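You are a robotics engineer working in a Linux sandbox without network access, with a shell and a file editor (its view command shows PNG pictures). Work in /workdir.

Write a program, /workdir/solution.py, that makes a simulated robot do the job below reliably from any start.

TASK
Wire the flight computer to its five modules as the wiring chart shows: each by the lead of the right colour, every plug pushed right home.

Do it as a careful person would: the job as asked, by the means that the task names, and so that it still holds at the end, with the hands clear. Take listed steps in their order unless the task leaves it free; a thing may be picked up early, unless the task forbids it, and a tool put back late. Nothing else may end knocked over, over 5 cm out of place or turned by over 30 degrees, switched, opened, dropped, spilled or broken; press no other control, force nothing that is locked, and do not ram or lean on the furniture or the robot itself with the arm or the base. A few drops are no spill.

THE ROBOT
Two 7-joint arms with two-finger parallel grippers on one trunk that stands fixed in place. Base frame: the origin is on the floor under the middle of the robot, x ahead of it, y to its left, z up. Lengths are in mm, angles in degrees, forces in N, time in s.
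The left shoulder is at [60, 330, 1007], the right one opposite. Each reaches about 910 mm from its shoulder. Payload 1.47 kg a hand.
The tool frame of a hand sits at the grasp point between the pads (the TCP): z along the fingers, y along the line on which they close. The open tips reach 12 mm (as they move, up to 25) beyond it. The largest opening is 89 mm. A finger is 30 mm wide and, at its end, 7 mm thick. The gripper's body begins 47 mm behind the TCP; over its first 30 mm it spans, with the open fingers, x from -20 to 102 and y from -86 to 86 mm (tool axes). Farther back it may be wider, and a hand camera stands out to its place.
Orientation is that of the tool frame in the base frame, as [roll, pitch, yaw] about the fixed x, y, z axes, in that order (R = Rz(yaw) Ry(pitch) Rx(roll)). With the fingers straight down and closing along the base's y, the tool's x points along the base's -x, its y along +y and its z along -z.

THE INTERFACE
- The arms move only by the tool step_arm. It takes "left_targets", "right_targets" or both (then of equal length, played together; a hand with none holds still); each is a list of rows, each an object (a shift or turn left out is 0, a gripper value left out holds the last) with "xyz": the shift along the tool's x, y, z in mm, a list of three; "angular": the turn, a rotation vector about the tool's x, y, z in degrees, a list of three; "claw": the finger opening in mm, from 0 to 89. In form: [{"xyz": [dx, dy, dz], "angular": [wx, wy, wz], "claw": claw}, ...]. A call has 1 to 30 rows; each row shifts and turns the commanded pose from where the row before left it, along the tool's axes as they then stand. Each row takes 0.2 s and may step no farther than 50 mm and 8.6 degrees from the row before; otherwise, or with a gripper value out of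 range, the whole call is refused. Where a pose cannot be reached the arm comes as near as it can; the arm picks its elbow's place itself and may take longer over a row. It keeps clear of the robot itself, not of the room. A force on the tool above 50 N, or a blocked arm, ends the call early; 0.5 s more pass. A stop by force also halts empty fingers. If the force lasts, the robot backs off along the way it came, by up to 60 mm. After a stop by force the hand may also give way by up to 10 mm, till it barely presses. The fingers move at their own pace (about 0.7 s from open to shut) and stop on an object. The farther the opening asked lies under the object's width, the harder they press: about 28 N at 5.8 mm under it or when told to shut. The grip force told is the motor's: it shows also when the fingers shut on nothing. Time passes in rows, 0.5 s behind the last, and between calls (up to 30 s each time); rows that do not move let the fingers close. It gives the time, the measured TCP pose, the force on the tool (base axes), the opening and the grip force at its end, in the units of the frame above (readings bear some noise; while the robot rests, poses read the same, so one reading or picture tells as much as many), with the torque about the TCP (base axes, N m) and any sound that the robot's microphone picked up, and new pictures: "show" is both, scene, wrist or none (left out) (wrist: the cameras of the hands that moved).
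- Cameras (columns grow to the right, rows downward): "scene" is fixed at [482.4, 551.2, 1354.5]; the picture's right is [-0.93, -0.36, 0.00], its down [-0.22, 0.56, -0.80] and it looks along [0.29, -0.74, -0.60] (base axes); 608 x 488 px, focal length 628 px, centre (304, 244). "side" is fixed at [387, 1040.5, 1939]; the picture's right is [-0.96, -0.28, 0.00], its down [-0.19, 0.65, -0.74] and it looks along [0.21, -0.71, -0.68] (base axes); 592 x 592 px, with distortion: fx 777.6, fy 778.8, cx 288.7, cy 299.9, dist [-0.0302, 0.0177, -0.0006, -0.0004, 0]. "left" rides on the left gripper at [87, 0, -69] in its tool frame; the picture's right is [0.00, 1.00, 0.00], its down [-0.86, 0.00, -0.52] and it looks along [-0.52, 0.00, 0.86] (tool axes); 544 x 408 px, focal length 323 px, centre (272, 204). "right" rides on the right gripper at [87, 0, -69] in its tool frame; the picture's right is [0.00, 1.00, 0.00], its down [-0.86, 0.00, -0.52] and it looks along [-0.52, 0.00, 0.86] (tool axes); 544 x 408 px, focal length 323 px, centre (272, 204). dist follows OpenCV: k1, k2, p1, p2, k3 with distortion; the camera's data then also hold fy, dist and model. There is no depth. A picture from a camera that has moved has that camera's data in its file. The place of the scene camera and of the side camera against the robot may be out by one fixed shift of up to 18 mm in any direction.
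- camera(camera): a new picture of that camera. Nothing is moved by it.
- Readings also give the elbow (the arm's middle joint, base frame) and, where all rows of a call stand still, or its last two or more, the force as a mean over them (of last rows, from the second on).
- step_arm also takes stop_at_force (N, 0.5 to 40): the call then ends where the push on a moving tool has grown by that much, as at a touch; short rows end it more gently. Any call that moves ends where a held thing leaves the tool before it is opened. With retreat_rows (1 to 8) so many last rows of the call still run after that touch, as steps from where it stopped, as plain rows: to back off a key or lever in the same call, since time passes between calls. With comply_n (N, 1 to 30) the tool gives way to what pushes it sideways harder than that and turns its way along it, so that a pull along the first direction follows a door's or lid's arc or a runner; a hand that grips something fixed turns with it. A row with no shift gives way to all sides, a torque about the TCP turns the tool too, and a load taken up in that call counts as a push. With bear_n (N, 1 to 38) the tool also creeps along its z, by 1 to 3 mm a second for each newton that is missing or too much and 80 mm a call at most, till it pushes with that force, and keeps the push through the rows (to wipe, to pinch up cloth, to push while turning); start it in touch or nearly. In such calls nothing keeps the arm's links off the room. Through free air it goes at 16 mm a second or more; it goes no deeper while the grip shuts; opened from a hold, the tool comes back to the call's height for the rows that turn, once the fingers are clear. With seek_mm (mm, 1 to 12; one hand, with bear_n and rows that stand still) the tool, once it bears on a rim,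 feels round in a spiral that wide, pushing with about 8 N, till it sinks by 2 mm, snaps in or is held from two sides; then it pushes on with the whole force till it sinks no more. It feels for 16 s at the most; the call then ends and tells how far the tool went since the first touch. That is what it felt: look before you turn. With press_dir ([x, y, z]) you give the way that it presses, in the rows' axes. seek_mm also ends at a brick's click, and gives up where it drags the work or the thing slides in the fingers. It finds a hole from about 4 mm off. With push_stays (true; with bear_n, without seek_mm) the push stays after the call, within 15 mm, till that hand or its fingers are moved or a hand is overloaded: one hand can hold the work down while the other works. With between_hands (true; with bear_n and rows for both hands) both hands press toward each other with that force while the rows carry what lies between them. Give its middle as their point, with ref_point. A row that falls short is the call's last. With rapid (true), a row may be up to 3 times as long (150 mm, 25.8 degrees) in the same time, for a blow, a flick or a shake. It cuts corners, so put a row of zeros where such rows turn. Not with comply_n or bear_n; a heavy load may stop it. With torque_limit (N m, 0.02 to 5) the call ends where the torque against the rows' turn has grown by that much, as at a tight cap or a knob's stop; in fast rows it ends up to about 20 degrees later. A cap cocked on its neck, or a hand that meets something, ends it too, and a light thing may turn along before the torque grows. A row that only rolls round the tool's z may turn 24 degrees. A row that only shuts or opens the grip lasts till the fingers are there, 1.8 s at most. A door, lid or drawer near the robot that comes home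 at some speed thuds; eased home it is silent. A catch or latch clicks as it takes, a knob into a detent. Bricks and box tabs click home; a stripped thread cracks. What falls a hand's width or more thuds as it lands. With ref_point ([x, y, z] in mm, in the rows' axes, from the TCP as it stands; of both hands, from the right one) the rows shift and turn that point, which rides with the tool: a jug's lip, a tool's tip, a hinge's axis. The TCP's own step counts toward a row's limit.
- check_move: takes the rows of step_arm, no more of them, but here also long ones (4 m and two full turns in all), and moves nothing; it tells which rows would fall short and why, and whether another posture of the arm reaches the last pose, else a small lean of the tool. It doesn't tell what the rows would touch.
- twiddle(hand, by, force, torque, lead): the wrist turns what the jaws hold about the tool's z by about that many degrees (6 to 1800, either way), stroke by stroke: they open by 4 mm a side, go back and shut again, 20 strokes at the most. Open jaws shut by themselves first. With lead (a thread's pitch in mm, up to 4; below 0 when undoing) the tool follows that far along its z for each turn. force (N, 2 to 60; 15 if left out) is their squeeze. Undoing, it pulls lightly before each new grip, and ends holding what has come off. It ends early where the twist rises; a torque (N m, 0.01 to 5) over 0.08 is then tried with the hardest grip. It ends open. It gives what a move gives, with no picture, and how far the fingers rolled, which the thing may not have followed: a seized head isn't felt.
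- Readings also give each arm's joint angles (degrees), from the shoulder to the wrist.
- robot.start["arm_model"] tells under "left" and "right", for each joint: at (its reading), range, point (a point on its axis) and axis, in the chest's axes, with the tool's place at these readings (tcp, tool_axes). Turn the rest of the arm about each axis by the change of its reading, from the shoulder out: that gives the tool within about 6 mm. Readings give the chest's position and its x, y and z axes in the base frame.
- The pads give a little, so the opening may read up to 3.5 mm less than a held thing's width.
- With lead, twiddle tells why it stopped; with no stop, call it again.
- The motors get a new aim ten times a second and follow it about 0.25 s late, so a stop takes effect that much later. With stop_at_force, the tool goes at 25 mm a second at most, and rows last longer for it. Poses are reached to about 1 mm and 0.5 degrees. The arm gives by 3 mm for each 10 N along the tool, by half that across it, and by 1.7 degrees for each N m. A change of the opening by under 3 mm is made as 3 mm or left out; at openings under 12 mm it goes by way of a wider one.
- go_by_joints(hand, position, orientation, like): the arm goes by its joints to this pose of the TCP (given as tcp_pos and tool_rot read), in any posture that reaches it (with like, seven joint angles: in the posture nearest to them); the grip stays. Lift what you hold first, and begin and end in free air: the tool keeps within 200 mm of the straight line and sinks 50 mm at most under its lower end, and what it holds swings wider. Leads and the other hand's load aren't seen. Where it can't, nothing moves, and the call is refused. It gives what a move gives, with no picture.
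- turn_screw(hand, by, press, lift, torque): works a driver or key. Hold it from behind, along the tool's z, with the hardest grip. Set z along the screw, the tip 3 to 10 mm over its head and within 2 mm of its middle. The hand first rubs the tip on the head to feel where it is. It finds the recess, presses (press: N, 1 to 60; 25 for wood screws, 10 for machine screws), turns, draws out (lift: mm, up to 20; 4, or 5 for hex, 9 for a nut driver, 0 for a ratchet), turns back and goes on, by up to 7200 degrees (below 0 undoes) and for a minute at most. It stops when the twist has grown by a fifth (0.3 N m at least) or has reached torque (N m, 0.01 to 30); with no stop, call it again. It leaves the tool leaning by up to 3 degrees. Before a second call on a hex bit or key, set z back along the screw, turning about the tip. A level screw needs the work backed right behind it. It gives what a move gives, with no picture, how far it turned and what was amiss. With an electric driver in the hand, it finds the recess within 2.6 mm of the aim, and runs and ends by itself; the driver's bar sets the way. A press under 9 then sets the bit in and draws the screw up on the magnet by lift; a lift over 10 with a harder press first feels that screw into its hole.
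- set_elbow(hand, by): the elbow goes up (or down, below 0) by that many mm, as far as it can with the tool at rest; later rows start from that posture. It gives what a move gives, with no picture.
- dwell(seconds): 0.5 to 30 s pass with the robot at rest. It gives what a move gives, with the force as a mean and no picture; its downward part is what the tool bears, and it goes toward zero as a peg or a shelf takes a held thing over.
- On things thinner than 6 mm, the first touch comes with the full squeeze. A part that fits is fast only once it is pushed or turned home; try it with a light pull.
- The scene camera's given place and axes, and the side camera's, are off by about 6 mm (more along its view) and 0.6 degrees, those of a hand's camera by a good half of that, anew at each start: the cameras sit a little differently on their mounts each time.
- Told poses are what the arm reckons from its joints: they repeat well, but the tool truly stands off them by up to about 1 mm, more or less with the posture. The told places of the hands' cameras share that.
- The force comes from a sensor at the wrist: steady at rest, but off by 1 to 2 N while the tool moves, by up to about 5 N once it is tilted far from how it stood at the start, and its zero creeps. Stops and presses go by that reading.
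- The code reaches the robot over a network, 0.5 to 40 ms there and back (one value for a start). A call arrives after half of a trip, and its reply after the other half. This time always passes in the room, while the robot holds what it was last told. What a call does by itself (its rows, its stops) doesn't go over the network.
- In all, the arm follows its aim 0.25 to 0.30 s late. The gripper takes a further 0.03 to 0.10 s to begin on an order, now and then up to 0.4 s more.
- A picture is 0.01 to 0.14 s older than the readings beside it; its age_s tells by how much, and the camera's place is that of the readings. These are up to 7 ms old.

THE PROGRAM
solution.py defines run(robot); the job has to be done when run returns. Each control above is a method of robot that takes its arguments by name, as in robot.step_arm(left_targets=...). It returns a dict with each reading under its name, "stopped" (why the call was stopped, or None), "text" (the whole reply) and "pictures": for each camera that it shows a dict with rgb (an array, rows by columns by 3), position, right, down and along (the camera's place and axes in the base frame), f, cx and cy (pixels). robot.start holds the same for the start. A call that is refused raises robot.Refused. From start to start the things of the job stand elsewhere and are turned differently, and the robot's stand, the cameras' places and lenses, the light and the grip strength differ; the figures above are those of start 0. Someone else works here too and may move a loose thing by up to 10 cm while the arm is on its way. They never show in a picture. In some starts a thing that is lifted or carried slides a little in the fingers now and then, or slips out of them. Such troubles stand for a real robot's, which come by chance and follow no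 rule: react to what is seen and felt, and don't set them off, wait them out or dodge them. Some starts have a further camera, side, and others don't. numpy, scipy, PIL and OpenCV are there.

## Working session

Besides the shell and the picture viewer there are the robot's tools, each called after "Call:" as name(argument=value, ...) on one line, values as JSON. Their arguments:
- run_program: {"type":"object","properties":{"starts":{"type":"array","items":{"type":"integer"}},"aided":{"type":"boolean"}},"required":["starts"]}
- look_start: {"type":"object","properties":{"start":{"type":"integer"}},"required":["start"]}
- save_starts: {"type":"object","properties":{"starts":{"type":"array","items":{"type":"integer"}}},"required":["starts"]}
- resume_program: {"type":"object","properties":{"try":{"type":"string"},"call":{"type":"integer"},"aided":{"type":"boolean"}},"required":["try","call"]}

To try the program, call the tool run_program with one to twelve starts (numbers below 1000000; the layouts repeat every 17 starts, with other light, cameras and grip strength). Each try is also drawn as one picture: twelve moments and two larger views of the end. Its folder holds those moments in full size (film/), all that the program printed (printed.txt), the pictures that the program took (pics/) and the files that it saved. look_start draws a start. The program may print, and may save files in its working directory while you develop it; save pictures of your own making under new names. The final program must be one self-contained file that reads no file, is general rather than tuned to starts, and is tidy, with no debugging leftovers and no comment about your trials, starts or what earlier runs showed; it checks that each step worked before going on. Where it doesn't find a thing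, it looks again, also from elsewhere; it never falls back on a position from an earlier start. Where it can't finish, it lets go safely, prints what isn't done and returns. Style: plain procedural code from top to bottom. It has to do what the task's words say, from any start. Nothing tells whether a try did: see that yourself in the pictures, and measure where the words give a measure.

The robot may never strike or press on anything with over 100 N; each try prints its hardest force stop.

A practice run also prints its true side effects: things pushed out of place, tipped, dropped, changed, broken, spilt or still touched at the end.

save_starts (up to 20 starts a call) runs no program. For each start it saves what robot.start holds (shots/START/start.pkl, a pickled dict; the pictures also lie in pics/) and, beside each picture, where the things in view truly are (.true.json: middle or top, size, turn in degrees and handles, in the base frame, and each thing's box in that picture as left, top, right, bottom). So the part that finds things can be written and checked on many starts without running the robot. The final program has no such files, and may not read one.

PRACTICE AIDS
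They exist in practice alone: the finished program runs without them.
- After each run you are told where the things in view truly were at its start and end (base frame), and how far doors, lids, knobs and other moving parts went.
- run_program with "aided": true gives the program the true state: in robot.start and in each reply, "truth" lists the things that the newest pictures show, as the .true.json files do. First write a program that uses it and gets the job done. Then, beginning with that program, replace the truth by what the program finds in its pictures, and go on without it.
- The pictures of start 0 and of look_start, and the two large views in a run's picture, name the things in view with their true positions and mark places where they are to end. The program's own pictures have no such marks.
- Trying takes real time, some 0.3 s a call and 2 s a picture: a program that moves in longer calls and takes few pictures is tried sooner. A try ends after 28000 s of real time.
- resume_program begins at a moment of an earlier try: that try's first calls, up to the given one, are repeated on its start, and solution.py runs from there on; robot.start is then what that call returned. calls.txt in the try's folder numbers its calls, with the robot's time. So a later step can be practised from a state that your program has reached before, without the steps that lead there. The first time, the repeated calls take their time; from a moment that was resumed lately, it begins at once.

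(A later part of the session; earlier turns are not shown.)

Call:
run_program(starts=[1003,1004,1005,1006,1007,1008,1009,1010,1011,1012,1013,1014])

```text
start 1003: the program ran to its end; ended at 1068 s after 779 calls; force stops 0; side effects: none; picture: runs/039_start1003/film.png
truly, at the start (base frame, mm): white lead middle [793.0, 135.0, 744.0]; white plug middle [681.0, 156.0, 745.0], turned -87.0 degrees; white plug middle [690.0, 100.0, 745.0], turned -86.0 degrees; yellow lead middle [818.0, 47.0, 744.0]; yellow plug middle [708.0, 41.0, 746.0], turned -71.0 degrees; yellow plug middle [719.0, -15.0, 746.0], turned -72.0 degrees; green lead middle [805.0, -101.0, 743.0]; green plug middle [695.0, -71.0, 746.0], turned -91.0 degrees; green plug middle [694.0, -127.0, 746.0], turned -91.0 degrees; blue lead middle [845.0, -226.0, 743.0]; blue plug middle [742.0, -180.0, 746.0], turned -87.0 degrees; blue plug middle [745.0, -236.0, 746.0], turned -87.0 degrees; red lead middle [841.0, -380.0, 743.0]; red plug middle [758.0, -355.0, 746.0], turned -117.0 degrees; red plug middle [732.0, -405.0, 746.0], turned -117.0 degrees; red tape gun middle [464.0, 349.0, 769.0], turned 2.0 degrees
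truly, at the end (base frame, mm): white lead middle [524.0, -246.0, 816.0]; white plug middle [582.0, -315.0, 784.0], turned 0.0 degrees; white plug middle [583.0, -167.0, 783.0], turned 179.0 degrees; yellow lead middle [559.0, -150.0, 811.0]; yellow plug middle [583.0, -44.0, 781.0], turned -1.0 degrees; yellow plug middle [583.0, -240.0, 781.0], turned -180.0 degrees; green lead middle [625.0, -261.0, 823.0]; green plug middle [583.0, -126.0, 781.0], turned 180.0 degrees; green plug middle [583.0, -390.0, 781.0], turned 0.0 degrees; blue lead middle [628.0, 27.0, 785.0]; blue plug middle [583.0, 70.0, 781.0], turned 90.0 degrees; blue plug middle [583.0, -3.0, 781.0], turned 0.0 degrees; red lead middle [553.0, 22.0, 799.0]; red plug middle [583.0, -85.0, 783.0], turned 0.0 degrees; red plug middle [583.0, 145.0, 783.0], turned -90.0 degrees; red tape gun middle [464.0, 349.0, 769.0], turned 2.0 degrees
Trouble: the plug is no longer where it was
Trouble: the hanging plug was not taken across its thin side
Done: the blue lead, with 2 of its 2 plugs home.
Done: the white lead, with 2 of its 2 plugs home.
Done: the yellow lead, with 2 of its 2 plugs home.
Done: the red lead, with 2 of its 2 plugs home.
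Done: the green lead, with 2 of its 2 plugs home.

start 1004: the program ran to its end; ended at 829 s after 581 calls; force stops 0; side effects: none; picture: runs/039_start1004/film.png
truly, at the start (base frame, mm): white lead middle [826.0, 221.0, 743.0]; white plug middle [722.0, 262.0, 745.0], turned -97.0 degrees; white plug middle [715.0, 207.0, 745.0], turned -97.0 degrees; yellow lead middle [801.0, 114.0, 743.0]; yellow plug middle [687.0, 126.0, 746.0], turned -82.0 degrees; yellow plug middle [695.0, 70.0, 746.0], turned -82.0 degrees; green lead middle [788.0, 9.0, 743.0]; green plug middle [679.0, -22.0, 746.0], turned -60.0 degrees; green plug middle [707.0, -70.0, 746.0], turned -60.0 degrees; blue lead middle [790.0, -155.0, 743.0]; blue plug middle [689.0, -129.0, 746.0], turned -107.0 degrees; blue plug middle [673.0, -182.0, 746.0], turned -107.0 degrees; red lead middle [842.0, -245.0, 743.0]; red plug middle [740.0, -195.0, 746.0], turned -84.0 degrees; red plug middle [746.0, -250.0, 746.0], turned -85.0 degrees; red tape gun middle [464.0, 449.0, 769.0], turned 2.0 degrees
truly, at the end (base frame, mm): white lead middle [527.0, -147.0, 809.0]; white plug middle [583.0, -215.0, 783.0], turned -1.0 degrees; white plug middle [583.0, -67.0, 784.0], turned 178.0 degrees; yellow lead middle [551.0, -43.0, 799.0]; yellow plug middle [583.0, -140.0, 781.0], turned 0.0 degrees; yellow plug middle [583.0, 56.0, 781.0], turned 180.0 degrees; green lead middle [625.0, -162.0, 824.0]; green plug middle [583.0, -26.0, 782.0], turned 180.0 degrees; green plug middle [583.0, -290.0, 781.0], turned 0.0 degrees; blue lead middle [544.0, 185.0, 819.0]; blue plug middle [583.0, 170.0, 781.0], turned -90.0 degrees; blue plug middle [583.0, 97.0,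 781.0], turned 0.0 degrees; red lead middle [616.0, 124.0, 795.0]; red plug middle [583.0, 245.0, 783.0], turned 90.0 degrees; red plug middle [583.0, 15.0, 783.0], turned 0.0 degrees; red tape gun middle [464.0, 449.0, 769.0], turned 2.0 degrees
Trouble: the plug did not snap in
Trouble: the plug did not snap in
Done: the blue lead, with 2 of its 2 plugs home.
Done: the white lead, with 2 of its 2 plugs home.
Done: the yellow lead, with 2 of its 2 plugs home.
Done: the red lead, with 2 of its 2 plugs home.
Done: the green lead, with 2 of its 2 plugs home.

start 1005: the program ran to its end; ended at 707 s after 504 calls; force stops 0; side effects: none; picture: runs/039_start1005/film.png
truly, at the start (base frame, mm): white lead middle [802.0, 180.0, 744.0]; white plug middle [714.0, 250.0, 745.0], turned -113.0 degrees; white plug middle [692.0, 198.0, 745.0], turned -113.0 degrees; yellow lead middle [808.0, 135.0, 743.0]; yellow plug middle [692.0, 156.0, 746.0], turned -90.0 degrees; yellow plug middle [702.0, 101.0, 746.0], turned -87.0 degrees; green lead middle [794.0, 5.0, 743.0]; green plug middle [680.0, 6.0, 746.0], turned -77.0 degrees; green plug middle [693.0, -48.0, 746.0], turned -77.0 degrees; blue lead middle [834.0, -146.0, 743.0]; blue plug middle [730.0, -119.0, 746.0], turned -99.0 degrees; blue plug middle [722.0, -175.0, 746.0], turned -99.0 degrees; red lead middle [814.0, -329.0, 743.0]; red plug middle [724.0, -263.0, 746.0], turned -111.0 degrees; red plug middle [703.0, -315.0, 746.0], turned -111.0 degrees; red tape gun middle [464.0, 449.0, 769.0], turned 2.0 degrees
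truly, at the end (base frame, mm): white lead middle [644.0, -148.0, 822.0]; white plug middle [583.0, -67.0, 783.0], turned -180.0 degrees; white plug middle [583.0, -215.0, 783.0], turned 0.0 degrees; yellow lead middle [551.0, -43.0, 797.0]; yellow plug middle [583.0, -140.0, 781.0], turned 0.0 degrees; yellow plug middle [583.0, 56.0, 781.0], turned 179.0 degrees; green lead middle [626.0, -161.0, 828.0]; green plug middle [583.0, -26.0, 781.0], turned 180.0 degrees; green plug middle [583.0, -290.0, 781.0], turned 0.0 degrees; blue lead middle [638.0, 165.0, 835.0]; blue plug middle [583.0, 170.0, 781.0], turned -179.0 degrees; blue plug middle [583.0, 97.0, 781.0], turned -1.0 degrees; red lead middle [536.0, 135.0, 835.0]; red plug middle [583.0, 15.0, 783.0], turned 0.0 degrees; red plug middle [583.0, 245.0, 783.0], turned -180.0 degrees; red tape gun middle [464.0, 449.0, 769.0], turned 2.0 degrees
Done: the blue lead, with 2 of its 2 plugs home.
Done: the white lead, with 2 of its 2 plugs home.
Done: the yellow lead, with 2 of its 2 plugs home.
Done: the red lead, with 2 of its 2 plugs home.
Done: the green lead, with 2 of its 2 plugs home.

start 1006: the program ran to its end; ended at 835 s after 629 calls; force stops 0; side effects: none; picture: runs/039_start1006/film.png
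truly, at the start (base frame, mm): white lead middle [771.0, 180.0, 743.0]; white plug middle [660.0, 191.0, 745.0], turned -81.0 degrees; white plug middle [668.0, 136.0, 745.0], turned -81.0 degrees; yellow lead middle [804.0, -28.0, 743.0]; yellow plug middle [706.0, 31.0, 746.0], turned -107.0 degrees; yellow plug middle [690.0, -23.0, 746.0], turned -107.0 degrees; green lead middle [830.0, -140.0, 743.0]; green plug middle [740.0, -70.0, 746.0], turned -112.0 degrees; green plug middle [719.0, -122.0, 746.0], turned -112.0 degrees; blue lead middle [856.0, -216.0, 744.0]; blue plug middle [757.0, -185.0, 746.0], turned -55.0 degrees; blue plug middle [790.0, -231.0, 746.0], turned -55.0 degrees; red lead middle [781.0, -347.0, 743.0]; red plug middle [669.0, -346.0, 746.0], turned -76.0 degrees; red plug middle [683.0, -401.0, 746.0], turned -76.0 degrees; red tape gun middle [464.0, 349.0, 769.0], turned 2.0 degrees
truly, at the end (base frame, mm): white lead middle [525.0, -247.0, 813.0]; white plug middle [583.0, -315.0, 783.0], turned 0.0 degrees; white plug middle [583.0, -167.0, 783.0], turned 180.0 degrees; yellow lead middle [609.0, -137.0, 788.0]; yellow plug middle [583.0, -44.0, 781.0], turned 90.0 degrees; yellow plug middle [583.0, -240.0, 781.0], turned 90.0 degrees; green lead middle [625.0, -262.0, 824.0]; green plug middle [583.0, -126.0, 781.0], turned 179.0 degrees; green plug middle [583.0, -390.0, 781.0], turned 0.0 degrees; blue lead middle [632.0, 15.0, 799.0]; blue plug middle [583.0, 70.0, 781.0], turned 90.0 degrees; blue plug middle [583.0, -3.0, 781.0], turned 0.0 degrees; red lead middle [631.0, 34.0, 820.0]; red plug middle [583.0, 145.0, 783.0], turned 180.0 degrees; red plug middle [583.0, -85.0, 783.0], turned 0.0 degrees; red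 tape gun middle [464.0, 349.0, 769.0], turned 2.0 degrees
Done: the blue lead, with 2 of its 2 plugs home.
Done: the white lead, with 2 of its 2 plugs home.
Done: the yellow lead, with 2 of its 2 plugs home.
Done: the red lead, with 2 of its 2 plugs home.
Done: the green lead, with 2 of its 2 plugs home.

start 1007: the program ran to its end; ended at 738 s after 523 calls; force stops 0; side effects: none; picture: runs/039_start1007/film.png
truly, at the start (base frame, mm): white lead middle [804.0, 143.0, 743.0]; white plug middle [693.0, 134.0, 745.0], turned -71.0 degrees; white plug middle [711.0, 81.0, 745.0], turned -71.0 degrees; yellow lead middle [790.0, -44.0, 743.0]; yellow plug middle [685.0, -2.0, 746.0], turned -98.0 degrees; yellow plug middle [677.0, -58.0, 746.0], turned -97.0 degrees; green lead middle [821.0, -136.0, 743.0]; green plug middle [714.0, -96.0, 746.0], turned -96.0 degrees; green plug middle [708.0, -151.0, 746.0], turned -96.0 degrees; blue lead middle [781.0, -228.0, 743.0]; blue plug middle [670.0, -201.0, 746.0], turned -89.0 degrees; blue plug middle [670.0, -257.0, 746.0], turned -89.0 degrees; red lead middle [820.0, -396.0, 743.0]; red plug middle [742.0, -316.0, 746.0], turned -121.0 degrees; red plug middle [713.0, -364.0, 746.0], turned -121.0 degrees; red tape gun middle [464.0, 349.0, 769.0], turned 2.0 degrees
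truly, at the end (base frame, mm): white lead middle [527.0, -246.0, 822.0]; white plug middle [583.0, -315.0, 783.0], turned 1.0 degrees; white plug middle [583.0, -167.0, 783.0], turned 179.0 degrees; yellow lead middle [639.0, -147.0, 819.0]; yellow plug middle [583.0, -44.0, 781.0], turned -180.0 degrees; yellow plug middle [583.0, -240.0, 781.0], turned 0.0 degrees; green lead middle [625.0, -261.0, 831.0]; green plug middle [583.0, -126.0, 782.0], turned 179.0 degrees; green plug middle [583.0, -390.0, 781.0], turned 0.0 degrees; blue lead middle [524.0, 58.0, 834.0]; blue plug middle [583.0, -3.0, 781.0], turned 1.0 degrees; blue plug middle [583.0, 70.0, 781.0], turned 179.0 degrees; red lead middle [537.0, 35.0, 844.0]; red plug middle [583.0, -85.0, 783.0], turned 0.0 degrees; red plug middle [583.0, 145.0, 783.0], turned -180.0 degrees; red tape gun middle [464.0, 349.0, 769.0], turned 2.0 degrees
Done: the blue lead, with 2 of its 2 plugs home.
Done: the white lead, with 2 of its 2 plugs home.
Done: the yellow lead, with 2 of its 2 plugs home.
Done: the red lead, with 2 of its 2 plugs home.
Done: the green lead, with 2 of its 2 plugs home.

start 1008: the program ran to its end; ended at 774 s after 562 calls; force stops 0; side effects: none; picture: runs/039_start1008/film.png
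truly, at the start (base frame, mm): white lead middle [813.0, 65.0, 743.0]; white plug middle [715.0, 120.0, 745.0], turned -104.0 degrees; white plug middle [702.0, 66.0, 746.0], turned -106.0 degrees; yellow lead middle [809.0, 18.0, 744.0]; yellow plug middle [695.0, 24.0, 746.0], turned -81.0 degrees; yellow plug middle [706.0, -31.0, 746.0], turned -79.0 degrees; green lead middle [801.0, -134.0, 744.0]; green plug middle [702.0, -79.0, 746.0], turned -106.0 degrees; green plug middle [688.0, -133.0, 746.0], turned -103.0 degrees; blue lead middle [820.0, -208.0, 744.0]; blue plug middle [709.0, -233.0, 746.0], turned -65.0 degrees; blue plug middle [733.0, -280.0, 746.0], turned -64.0 degrees; red lead middle [799.0, -446.0, 743.0]; red plug middle [718.0, -369.0, 746.0], turned -119.0 degrees; red plug middle [691.0, -418.0, 746.0], turned -119.0 degrees; red tape gun middle [464.0, 349.0, 769.0], turned 2.0 degrees
truly, at the end (base frame, mm): white lead middle [645.0, -247.0, 825.0]; white plug middle [583.0, -167.0, 783.0], turned -180.0 degrees; white plug middle [583.0, -315.0, 783.0], turned 0.0 degrees; yellow lead middle [542.0, -141.0, 791.0]; yellow plug middle [583.0, -240.0, 781.0], turned 0.0 degrees; yellow plug middle [583.0, -44.0, 781.0], turned 180.0 degrees; green lead middle [543.0, -262.0, 833.0]; green plug middle [583.0, -390.0, 781.0], turned 0.0 degrees; green plug middle [583.0, -126.0, 781.0], turned 180.0 degrees; blue lead middle [641.0, 53.0, 819.0]; blue plug middle [583.0, 70.0, 781.0], turned -179.0 degrees; blue plug middle [583.0, -3.0, 781.0], turned 0.0 degrees; red lead middle [536.0, 35.0, 836.0]; red plug middle [583.0, -85.0, 783.0], turned 0.0 degrees; red plug middle [583.0, 145.0, 783.0], turned -180.0 degrees;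 red tape gun middle [464.0, 349.0, 769.0], turned 2.0 degrees
Trouble: a move was stopped: stopped in row 6 (left hand): the held thing left the tool; the commanded pose is now the measured one
The green lead has slipped out of the left hand.
Done: the blue lead, with 2 of its 2 plugs home.
Done: the white lead, with 2 of its 2 plugs home.
Done: the yellow lead, with 2 of its 2 plugs home.
Done: the red lead, with 2 of its 2 plugs home.
Done: the green lead, with 2 of its 2 plugs home.

start 1009: the program ran to its end; ended at 849 s after 593 calls; force stops 0; side effects: none; picture: runs/039_start1009/film.png
truly, at the start (base frame, mm): white lead middle [825.0, 104.0, 744.0]; white plug middle [723.0, 154.0, 745.0], turned -103.0 degrees; white plug middle [714.0, 97.0, 745.0], turned -102.0 degrees; yellow lead middle [779.0, 64.0, 743.0]; yellow plug middle [674.0, 21.0, 746.0], turned -55.0 degrees; yellow plug middle [708.0, -24.0, 746.0], turned -55.0 degrees; green lead middle [832.0, -110.0, 743.0]; green plug middle [722.0, -72.0, 746.0], turned -84.0 degrees; green plug middle [728.0, -128.0, 746.0], turned -84.0 degrees; blue lead middle [853.0, -233.0, 742.0]; blue plug middle [751.0, -203.0, 746.0], turned -81.0 degrees; blue plug middle [760.0, -259.0, 746.0], turned -81.0 degrees; red lead middle [822.0, -359.0, 743.0]; red plug middle [728.0, -297.0, 746.0], turned -109.0 degrees; red plug middle [710.0, -350.0, 746.0], turned -109.0 degrees; red tape gun middle [464.0, 349.0, 769.0], turned 2.0 degrees
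truly, at the end (base frame, mm): white lead middle [526.0, -247.0, 812.0]; white plug middle [583.0, -315.0, 783.0], turned 0.0 degrees; white plug middle [583.0, -167.0, 783.0], turned 180.0 degrees; yellow lead middle [639.0, -147.0, 818.0]; yellow plug middle [583.0, -44.0, 781.0], turned -180.0 degrees; yellow plug middle [583.0, -240.0, 781.0], turned 0.0 degrees; green lead middle [542.0, -259.0, 829.0]; green plug middle [583.0, -390.0, 781.0], turned 0.0 degrees; green plug middle [583.0, -126.0, 781.0], turned 180.0 degrees; blue lead middle [627.0, 32.0, 796.0]; blue plug middle [583.0, 70.0, 781.0], turned 91.0 degrees; blue plug middle [583.0, -3.0, 781.0], turned 0.0 degrees; red lead middle [632.0, 34.0, 828.0]; red plug middle [583.0, 145.0, 783.0], turned -180.0 degrees; red plug middle [583.0, -85.0, 783.0], turned 0.0 degrees; red tape gun middle [464.0, 349.0, 769.0], turned 2.0 degrees
Trouble: the plug did not snap in
Done: the blue lead, with 2 of its 2 plugs home.
Done: the white lead, with 2 of its 2 plugs home.
Done: the yellow lead, with 2 of its 2 plugs home.
Done: the red lead, with 2 of its 2 plugs home.
Done: the green lead, with 2 of its 2 plugs home.

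start 1010: the program ran to its end; ended at 793 s after 543 calls; force stops 0; side effects: none; picture: runs/039_start1010/film.png
truly, at the start (base frame, mm): white lead middle [827.0, 99.0, 743.0]; white plug middle [718.0, 77.0, 745.0], turned -64.0 degrees; white plug middle [743.0, 26.0, 745.0], turned -64.0 degrees; yellow lead middle [810.0, -97.0, 745.0]; yellow plug middle [720.0, -36.0, 746.0], turned -110.0 degrees; yellow plug middle [698.0, -69.0, 746.0], turned -113.0 degrees; green lead middle [796.0, -147.0, 743.0]; green plug middle [681.0, -135.0, 746.0], turned -83.0 degrees; green plug middle [692.0, -190.0, 746.0], turned -83.0 degrees; blue lead middle [777.0, -323.0, 743.0]; blue plug middle [676.0, -271.0, 746.0], turned -103.0 degrees; blue plug middle [663.0, -325.0, 746.0], turned -103.0 degrees; red lead middle [846.0, -394.0, 743.0]; red plug middle [744.0, -373.0, 746.0], turned -86.0 degrees; red plug middle [747.0, -429.0, 746.0], turned -87.0 degrees; red tape gun middle [464.0, 299.0, 769.0], turned 2.0 degrees
truly, at the end (base frame, mm): white lead middle [644.0, -298.0, 822.0]; white plug middle [583.0, -217.0, 783.0], turned -180.0 degrees; white plug middle [583.0, -365.0, 783.0], turned -1.0 degrees; yellow lead middle [639.0, -197.0, 816.0]; yellow plug middle [583.0, -94.0, 781.0], turned -180.0 degrees; yellow plug middle [583.0, -290.0, 781.0], turned -1.0 degrees; green lead middle [625.0, -312.0, 833.0]; green plug middle [583.0, -176.0, 781.0], turned -180.0 degrees; green plug middle [583.0, -440.0, 781.0], turned 0.0 degrees; blue lead middle [523.0, 7.0, 836.0]; blue plug middle [583.0, -53.0, 781.0], turned 1.0 degrees; blue plug middle [583.0, 20.0, 781.0], turned -180.0 degrees; red lead middle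 [635.0, -14.0, 831.0]; red plug middle [583.0, 95.0, 783.0], turned -180.0 degrees; red plug middle [583.0, -135.0, 783.0], turned 0.0 degrees; yellow camera box middle [385.0, 415.0, 758.0], turned -88.0 degrees
Trouble: the plug did not snap in
Done: the blue lead, with 2 of its 2 plugs home.
Done: the white lead, with 2 of its 2 plugs home.
Done: the yellow lead, with 2 of its 2 plugs home.
Done: the red lead, with 2 of its 2 plugs home.
Done: the green lead, with 2 of its 2 plugs home.

start 1011: the program ran to its end; ended at 682 s after 485 calls; force stops 0; side effects: none; picture: runs/039_start1011/film.png
truly, at the start (base frame, mm): white lead middle [786.0, 169.0, 743.0]; white plug middle [677.0, 145.0, 745.0], turned -63.0 degrees; white plug middle [703.0, 95.0, 745.0], turned -63.0 degrees; yellow lead middle [796.0, 38.0, 743.0]; yellow plug middle [687.0, 4.0, 746.0], turned -58.0 degrees; yellow plug middle [717.0, -43.0, 746.0], turned -59.0 degrees; green lead middle [823.0, -174.0, 744.0]; green plug middle [734.0, -106.0, 746.0], turned -115.0 degrees; green plug middle [709.0, -156.0, 747.0], turned -116.0 degrees; blue lead middle [828.0, -204.0, 744.0]; blue plug middle [697.0, -200.0, 746.0], turned -84.0 degrees; blue plug middle [749.0, -271.0, 746.0], turned -73.0 degrees; red lead middle [869.0, -351.0, 742.0]; red plug middle [787.0, -320.0, 746.0], turned -75.0 degrees; red plug middle [801.0, -374.0, 746.0], turned -75.0 degrees; red tape gun middle [464.0, 349.0, 769.0], turned 2.0 degrees
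truly, at the end (base frame, mm): white lead middle [525.0, -247.0, 814.0]; white plug middle [583.0, -315.0, 783.0], turned 0.0 degrees; white plug middle [583.0, -167.0, 783.0], turned 179.0 degrees; yellow lead middle [632.0, -148.0, 803.0]; yellow plug middle [583.0, -44.0, 781.0], turned 180.0 degrees; yellow plug middle [583.0, -240.0, 781.0], turned 0.0 degrees; green lead middle [621.0, -261.0, 827.0]; green plug middle [583.0, -390.0, 781.0], turned 180.0 degrees; green plug middle [583.0, -126.0, 782.0], turned -1.0 degrees; blue lead middle [525.0, 58.0, 838.0]; blue plug middle [583.0, -3.0, 781.0], turned 0.0 degrees; blue plug middle [583.0, 70.0, 781.0], turned 180.0 degrees; red lead middle [622.0, 17.0, 803.0]; red plug middle [583.0, 145.0, 783.0], turned 91.0 degrees; red plug middle [583.0, -85.0, 783.0], turned 0.0 degrees; red tape gun middle [464.0, 349.0, 769.0], turned 2.0 degrees
Done: the blue lead, with 2 of its 2 plugs home.
Done: the white lead, with 2 of its 2 plugs home.
Done: the yellow lead, with 2 of its 2 plugs home.
Done: the red lead, with 2 of its 2 plugs home.
Done: the green lead, with 2 of its 2 plugs home.

start 1012: the program ran to its end; ended at 869 s after 595 calls; force stops 0; side effects: none; picture: runs/039_start1012/film.png
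truly, at the start (base frame, mm): white lead middle [800.0, 153.0, 744.0]; white plug middle [694.0, 188.0, 745.0], turned -93.0 degrees; white plug middle [691.0, 132.0, 745.0], turned -93.0 degrees; yellow lead middle [827.0, 63.0, 744.0]; yellow plug middle [717.0, 56.0, 746.0], turned -70.0 degrees; yellow plug middle [728.0, 0.0, 746.0], turned -72.0 degrees; green lead middle [831.0, -123.0, 743.0]; green plug middle [731.0, -85.0, 746.0], turned -105.0 degrees; green plug middle [717.0, -139.0, 746.0], turned -105.0 degrees; blue lead middle [794.0, -275.0, 743.0]; blue plug middle [693.0, -221.0, 746.0], turned -104.0 degrees; blue plug middle [679.0, -275.0, 746.0], turned -104.0 degrees; red lead middle [850.0, -412.0, 742.0]; red plug middle [768.0, -349.0, 746.0], turned -112.0 degrees; red plug middle [747.0, -401.0, 746.0], turned -112.0 degrees; yellow camera box middle [385.0, 465.0, 758.0], turned -88.0 degrees
truly, at the end (base frame, mm): white lead middle [526.0, -247.0, 813.0]; white plug middle [582.0, -315.0, 784.0], turned 0.0 degrees; white plug middle [583.0, -167.0, 784.0], turned 179.0 degrees; yellow lead middle [550.0, -147.0, 803.0]; yellow plug middle [583.0, -44.0, 781.0], turned 0.0 degrees; yellow plug middle [583.0, -240.0, 781.0], turned -180.0 degrees; green lead middle [625.0, -258.0, 820.0]; green plug middle [583.0, -126.0, 781.0], turned 180.0 degrees; green plug middle [583.0, -390.0, 781.0], turned 0.0 degrees; blue lead middle [645.0, 50.0, 819.0]; blue plug middle [583.0, 70.0, 781.0], turned -179.0 degrees; blue plug middle [583.0, -3.0, 781.0], turned -1.0 degrees; red lead middle [635.0, 34.0, 826.0]; red plug middle [583.0, 145.0, 783.0], turned 180.0 degrees; red plug middle [582.0, -85.0, 783.0], turned -5.0 degrees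; red tape gun middle [464.0, 349.0, 769.0], turned 2.0 degrees
Trouble: the hanging plug was not taken across its thin side
Trouble: the hanging plug was not taken across its thin side
Done: the blue lead, with 2 of its 2 plugs home.
Done: the white lead, with 2 of its 2 plugs home.
Done: the yellow lead, with 2 of its 2 plugs home.
Done: the red lead, with 2 of its 2 plugs home.
Done: the green lead, with 2 of its 2 plugs home.

start 1013: the program ran to its end; ended at 765 s after 547 calls; force stops 0; side effects: none; picture: runs/039_start1013/film.png
truly, at the start (base frame, mm): white lead middle [825.0, 158.0, 743.0]; white plug middle [713.0, 147.0, 745.0], turned -70.0 degrees; white plug middle [733.0, 94.0, 745.0], turned -70.0 degrees; yellow lead middle [780.0, 24.0, 743.0]; yellow plug middle [666.0, 20.0, 746.0], turned -74.0 degrees; yellow plug middle [682.0, -34.0, 746.0], turned -74.0 degrees; green lead middle [829.0, -169.0, 744.0]; green plug middle [733.0, -99.0, 746.0], turned -113.0 degrees; green plug middle [720.0, -158.0, 746.0], turned -113.0 degrees; blue lead middle [826.0, -255.0, 744.0]; blue plug middle [719.0, -218.0, 746.0], turned -95.0 degrees; blue plug middle [710.0, -280.0, 746.0], turned -91.0 degrees; red lead middle [860.0, -337.0, 743.0]; red plug middle [787.0, -253.0, 746.0], turned -88.0 degrees; red plug middle [789.0, -309.0, 746.0], turned -88.0 degrees; red tape gun middle [464.0, 349.0, 769.0], turned 2.0 degrees
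truly, at the end (base frame, mm): white lead middle [526.0, -247.0, 811.0]; white plug middle [583.0, -315.0, 784.0], turned 0.0 degrees; white plug middle [583.0, -167.0, 783.0], turned 180.0 degrees; yellow lead middle [637.0, -148.0, 816.0]; yellow plug middle [583.0, -44.0, 781.0], turned 180.0 degrees; yellow plug middle [583.0, -240.0, 781.0], turned -1.0 degrees; green lead middle [625.0, -261.0, 835.0]; green plug middle [583.0, -126.0, 781.0], turned 180.0 degrees; green plug middle [583.0, -390.0, 782.0], turned 0.0 degrees; blue lead middle [642.0, 55.0, 807.0]; blue plug middle [583.0, 70.0, 781.0], turned -180.0 degrees; blue plug middle [583.0, -3.0, 781.0], turned 0.0 degrees; red lead middle [622.0, 45.0, 855.0]; red plug middle [583.0, -85.0, 783.0], turned 0.0 degrees; red plug middle [583.0, 145.0, 783.0], turned 90.0 degrees; red tape gun middle [464.0, 349.0, 769.0], turned 2.0 degrees
Trouble: the plug did not snap in
Trouble: a move was stopped: stopped in row 6 (left hand): the held thing left the tool; the commanded pose is now the measured one
The white lead has slipped out of the left hand.
Done: the blue lead, with 2 of its 2 plugs home.
Done: the white lead, with 2 of its 2 plugs home.
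Done: the yellow lead, with 2 of its 2 plugs home.
Done: the red lead, with 2 of its 2 plugs home.
Done: the green lead, with 2 of its 2 plugs home.

start 1014: the program ran to its end; ended at 863 s after 631 calls; force stops 0; side effects: none; picture: runs/039_start1014/film.png
truly, at the start (base frame, mm): white lead middle [801.0, 108.0, 743.0]; white plug middle [714.0, 178.0, 745.0], turned -114.0 degrees; white plug middle [691.0, 127.0, 745.0], turned -114.0 degrees; yellow lead middle [798.0, -20.0, 743.0]; yellow plug middle [699.0, 35.0, 746.0], turned -103.0 degrees; yellow plug middle [683.0, -19.0, 746.0], turned -105.0 degrees; green lead middle [807.0, -49.0, 745.0]; green plug middle [694.0, -92.0, 747.0], turned -60.0 degrees; green plug middle [736.0, -128.0, 746.0], turned -56.0 degrees; blue lead middle [846.0, -235.0, 743.0]; blue plug middle [736.0, -219.0, 746.0], turned -70.0 degrees; blue plug middle [755.0, -272.0, 746.0], turned -70.0 degrees; red lead middle [802.0, -398.0, 743.0]; red plug middle [705.0, -341.0, 746.0], turned -106.0 degrees; red plug middle [690.0, -395.0, 746.0], turned -106.0 degrees; red tape gun middle [464.0, 349.0, 769.0], turned 2.0 degrees
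truly, at the end (base frame, mm): white lead middle [527.0, -247.0, 806.0]; white plug middle [583.0, -315.0, 783.0], turned 0.0 degrees; white plug middle [583.0, -167.0, 783.0], turned 179.0 degrees; yellow lead middle [528.0, -145.0, 801.0]; yellow plug middle [583.0, -240.0, 781.0], turned 0.0 degrees; yellow plug middle [583.0, -44.0, 781.0], turned 178.0 degrees; green lead middle [548.0, -262.0, 840.0]; green plug middle [583.0, -126.0, 782.0], turned -1.0 degrees; green plug middle [583.0, -390.0, 781.0], turned -180.0 degrees; blue lead middle [636.0, 27.0, 846.0]; blue plug middle [583.0, 70.0, 781.0], turned -180.0 degrees; blue plug middle [583.0, -3.0, 781.0], turned 0.0 degrees; red lead middle [536.0, 35.0, 838.0]; red plug middle [583.0, -85.0, 783.0], turned 1.0 degrees; red plug middle [583.0, 145.0, 783.0], turned -180.0 degrees; red tape gun middle [464.0, 349.0, 769.0], turned 2.0 degrees
Trouble: the hanging plug was not taken across its thin side
Trouble: the plug did not snap in
Done: the blue lead, with 2 of its 2 plugs home.
Done: the white lead, with 2 of its 2 plugs home.
Done: the yellow lead, with 2 of its 2 plugs home.
Done: the red lead, with 2 of its 2 plugs home.
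Done: the green lead, with 2 of its 2 plugs home.
```

View /workdir/runs/039_start1012/film.png

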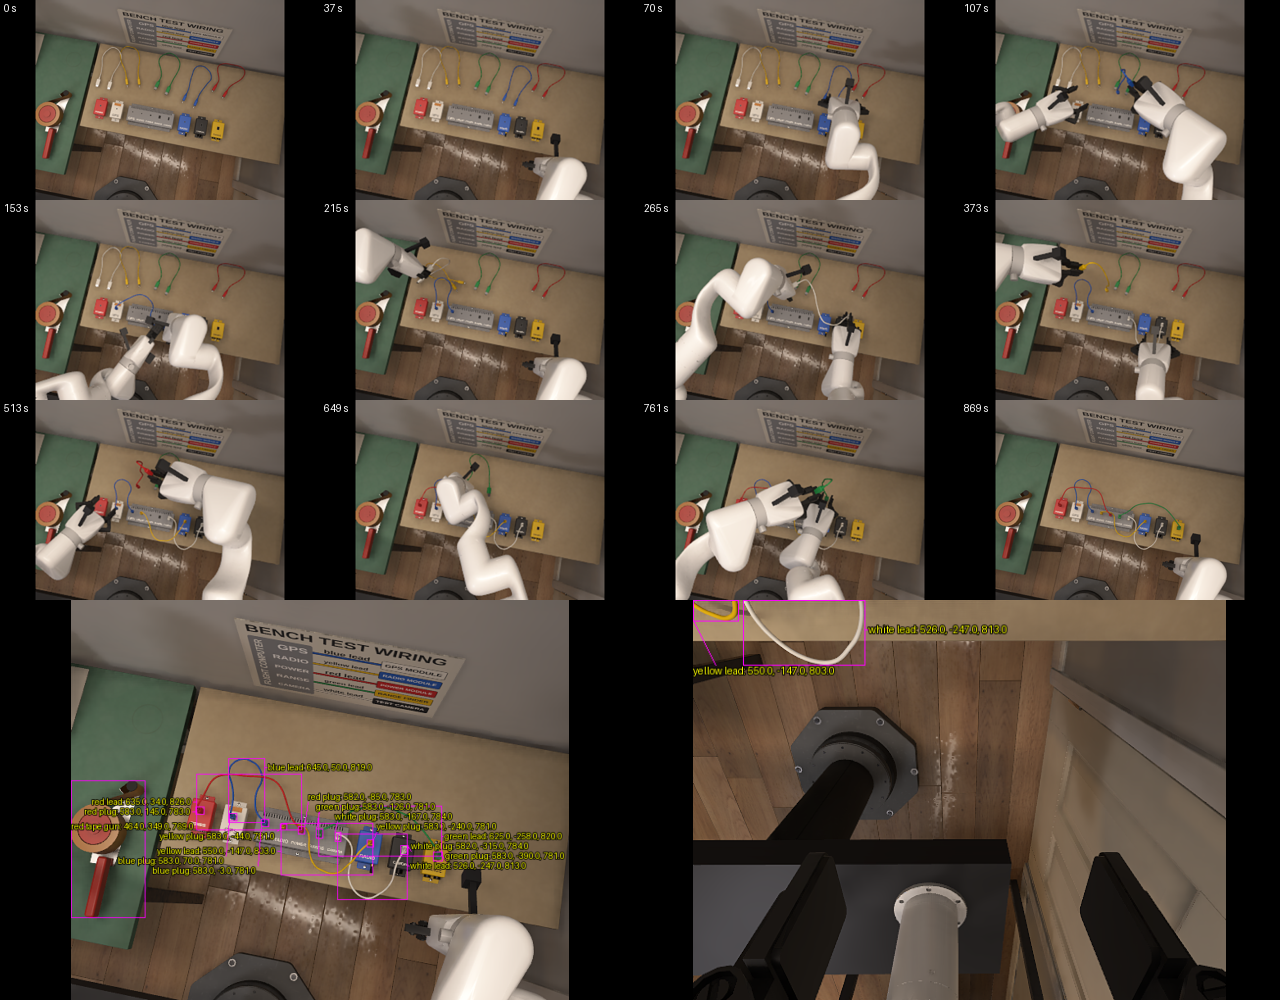

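```bash
cd /workdir; cp solution.py old/final_039.py; rm -rf old/v9_src; cp -r src old/v9_src; ls runs/039_start1012/film runs/039_start1012/pics | tail -22
```

```text
559_right.json
559_right.png
562_right.json
562_right.png
566_right.json
566_right.png
570_right.json
570_right.png
585_right.json
585_right.png
588_right.json
588_right.png
591_right.json
591_right.png
595_right.json
595_right.png
613_right.json
613_right.png
644_left.json
644_left.png
647_right.json
647_right.png
```

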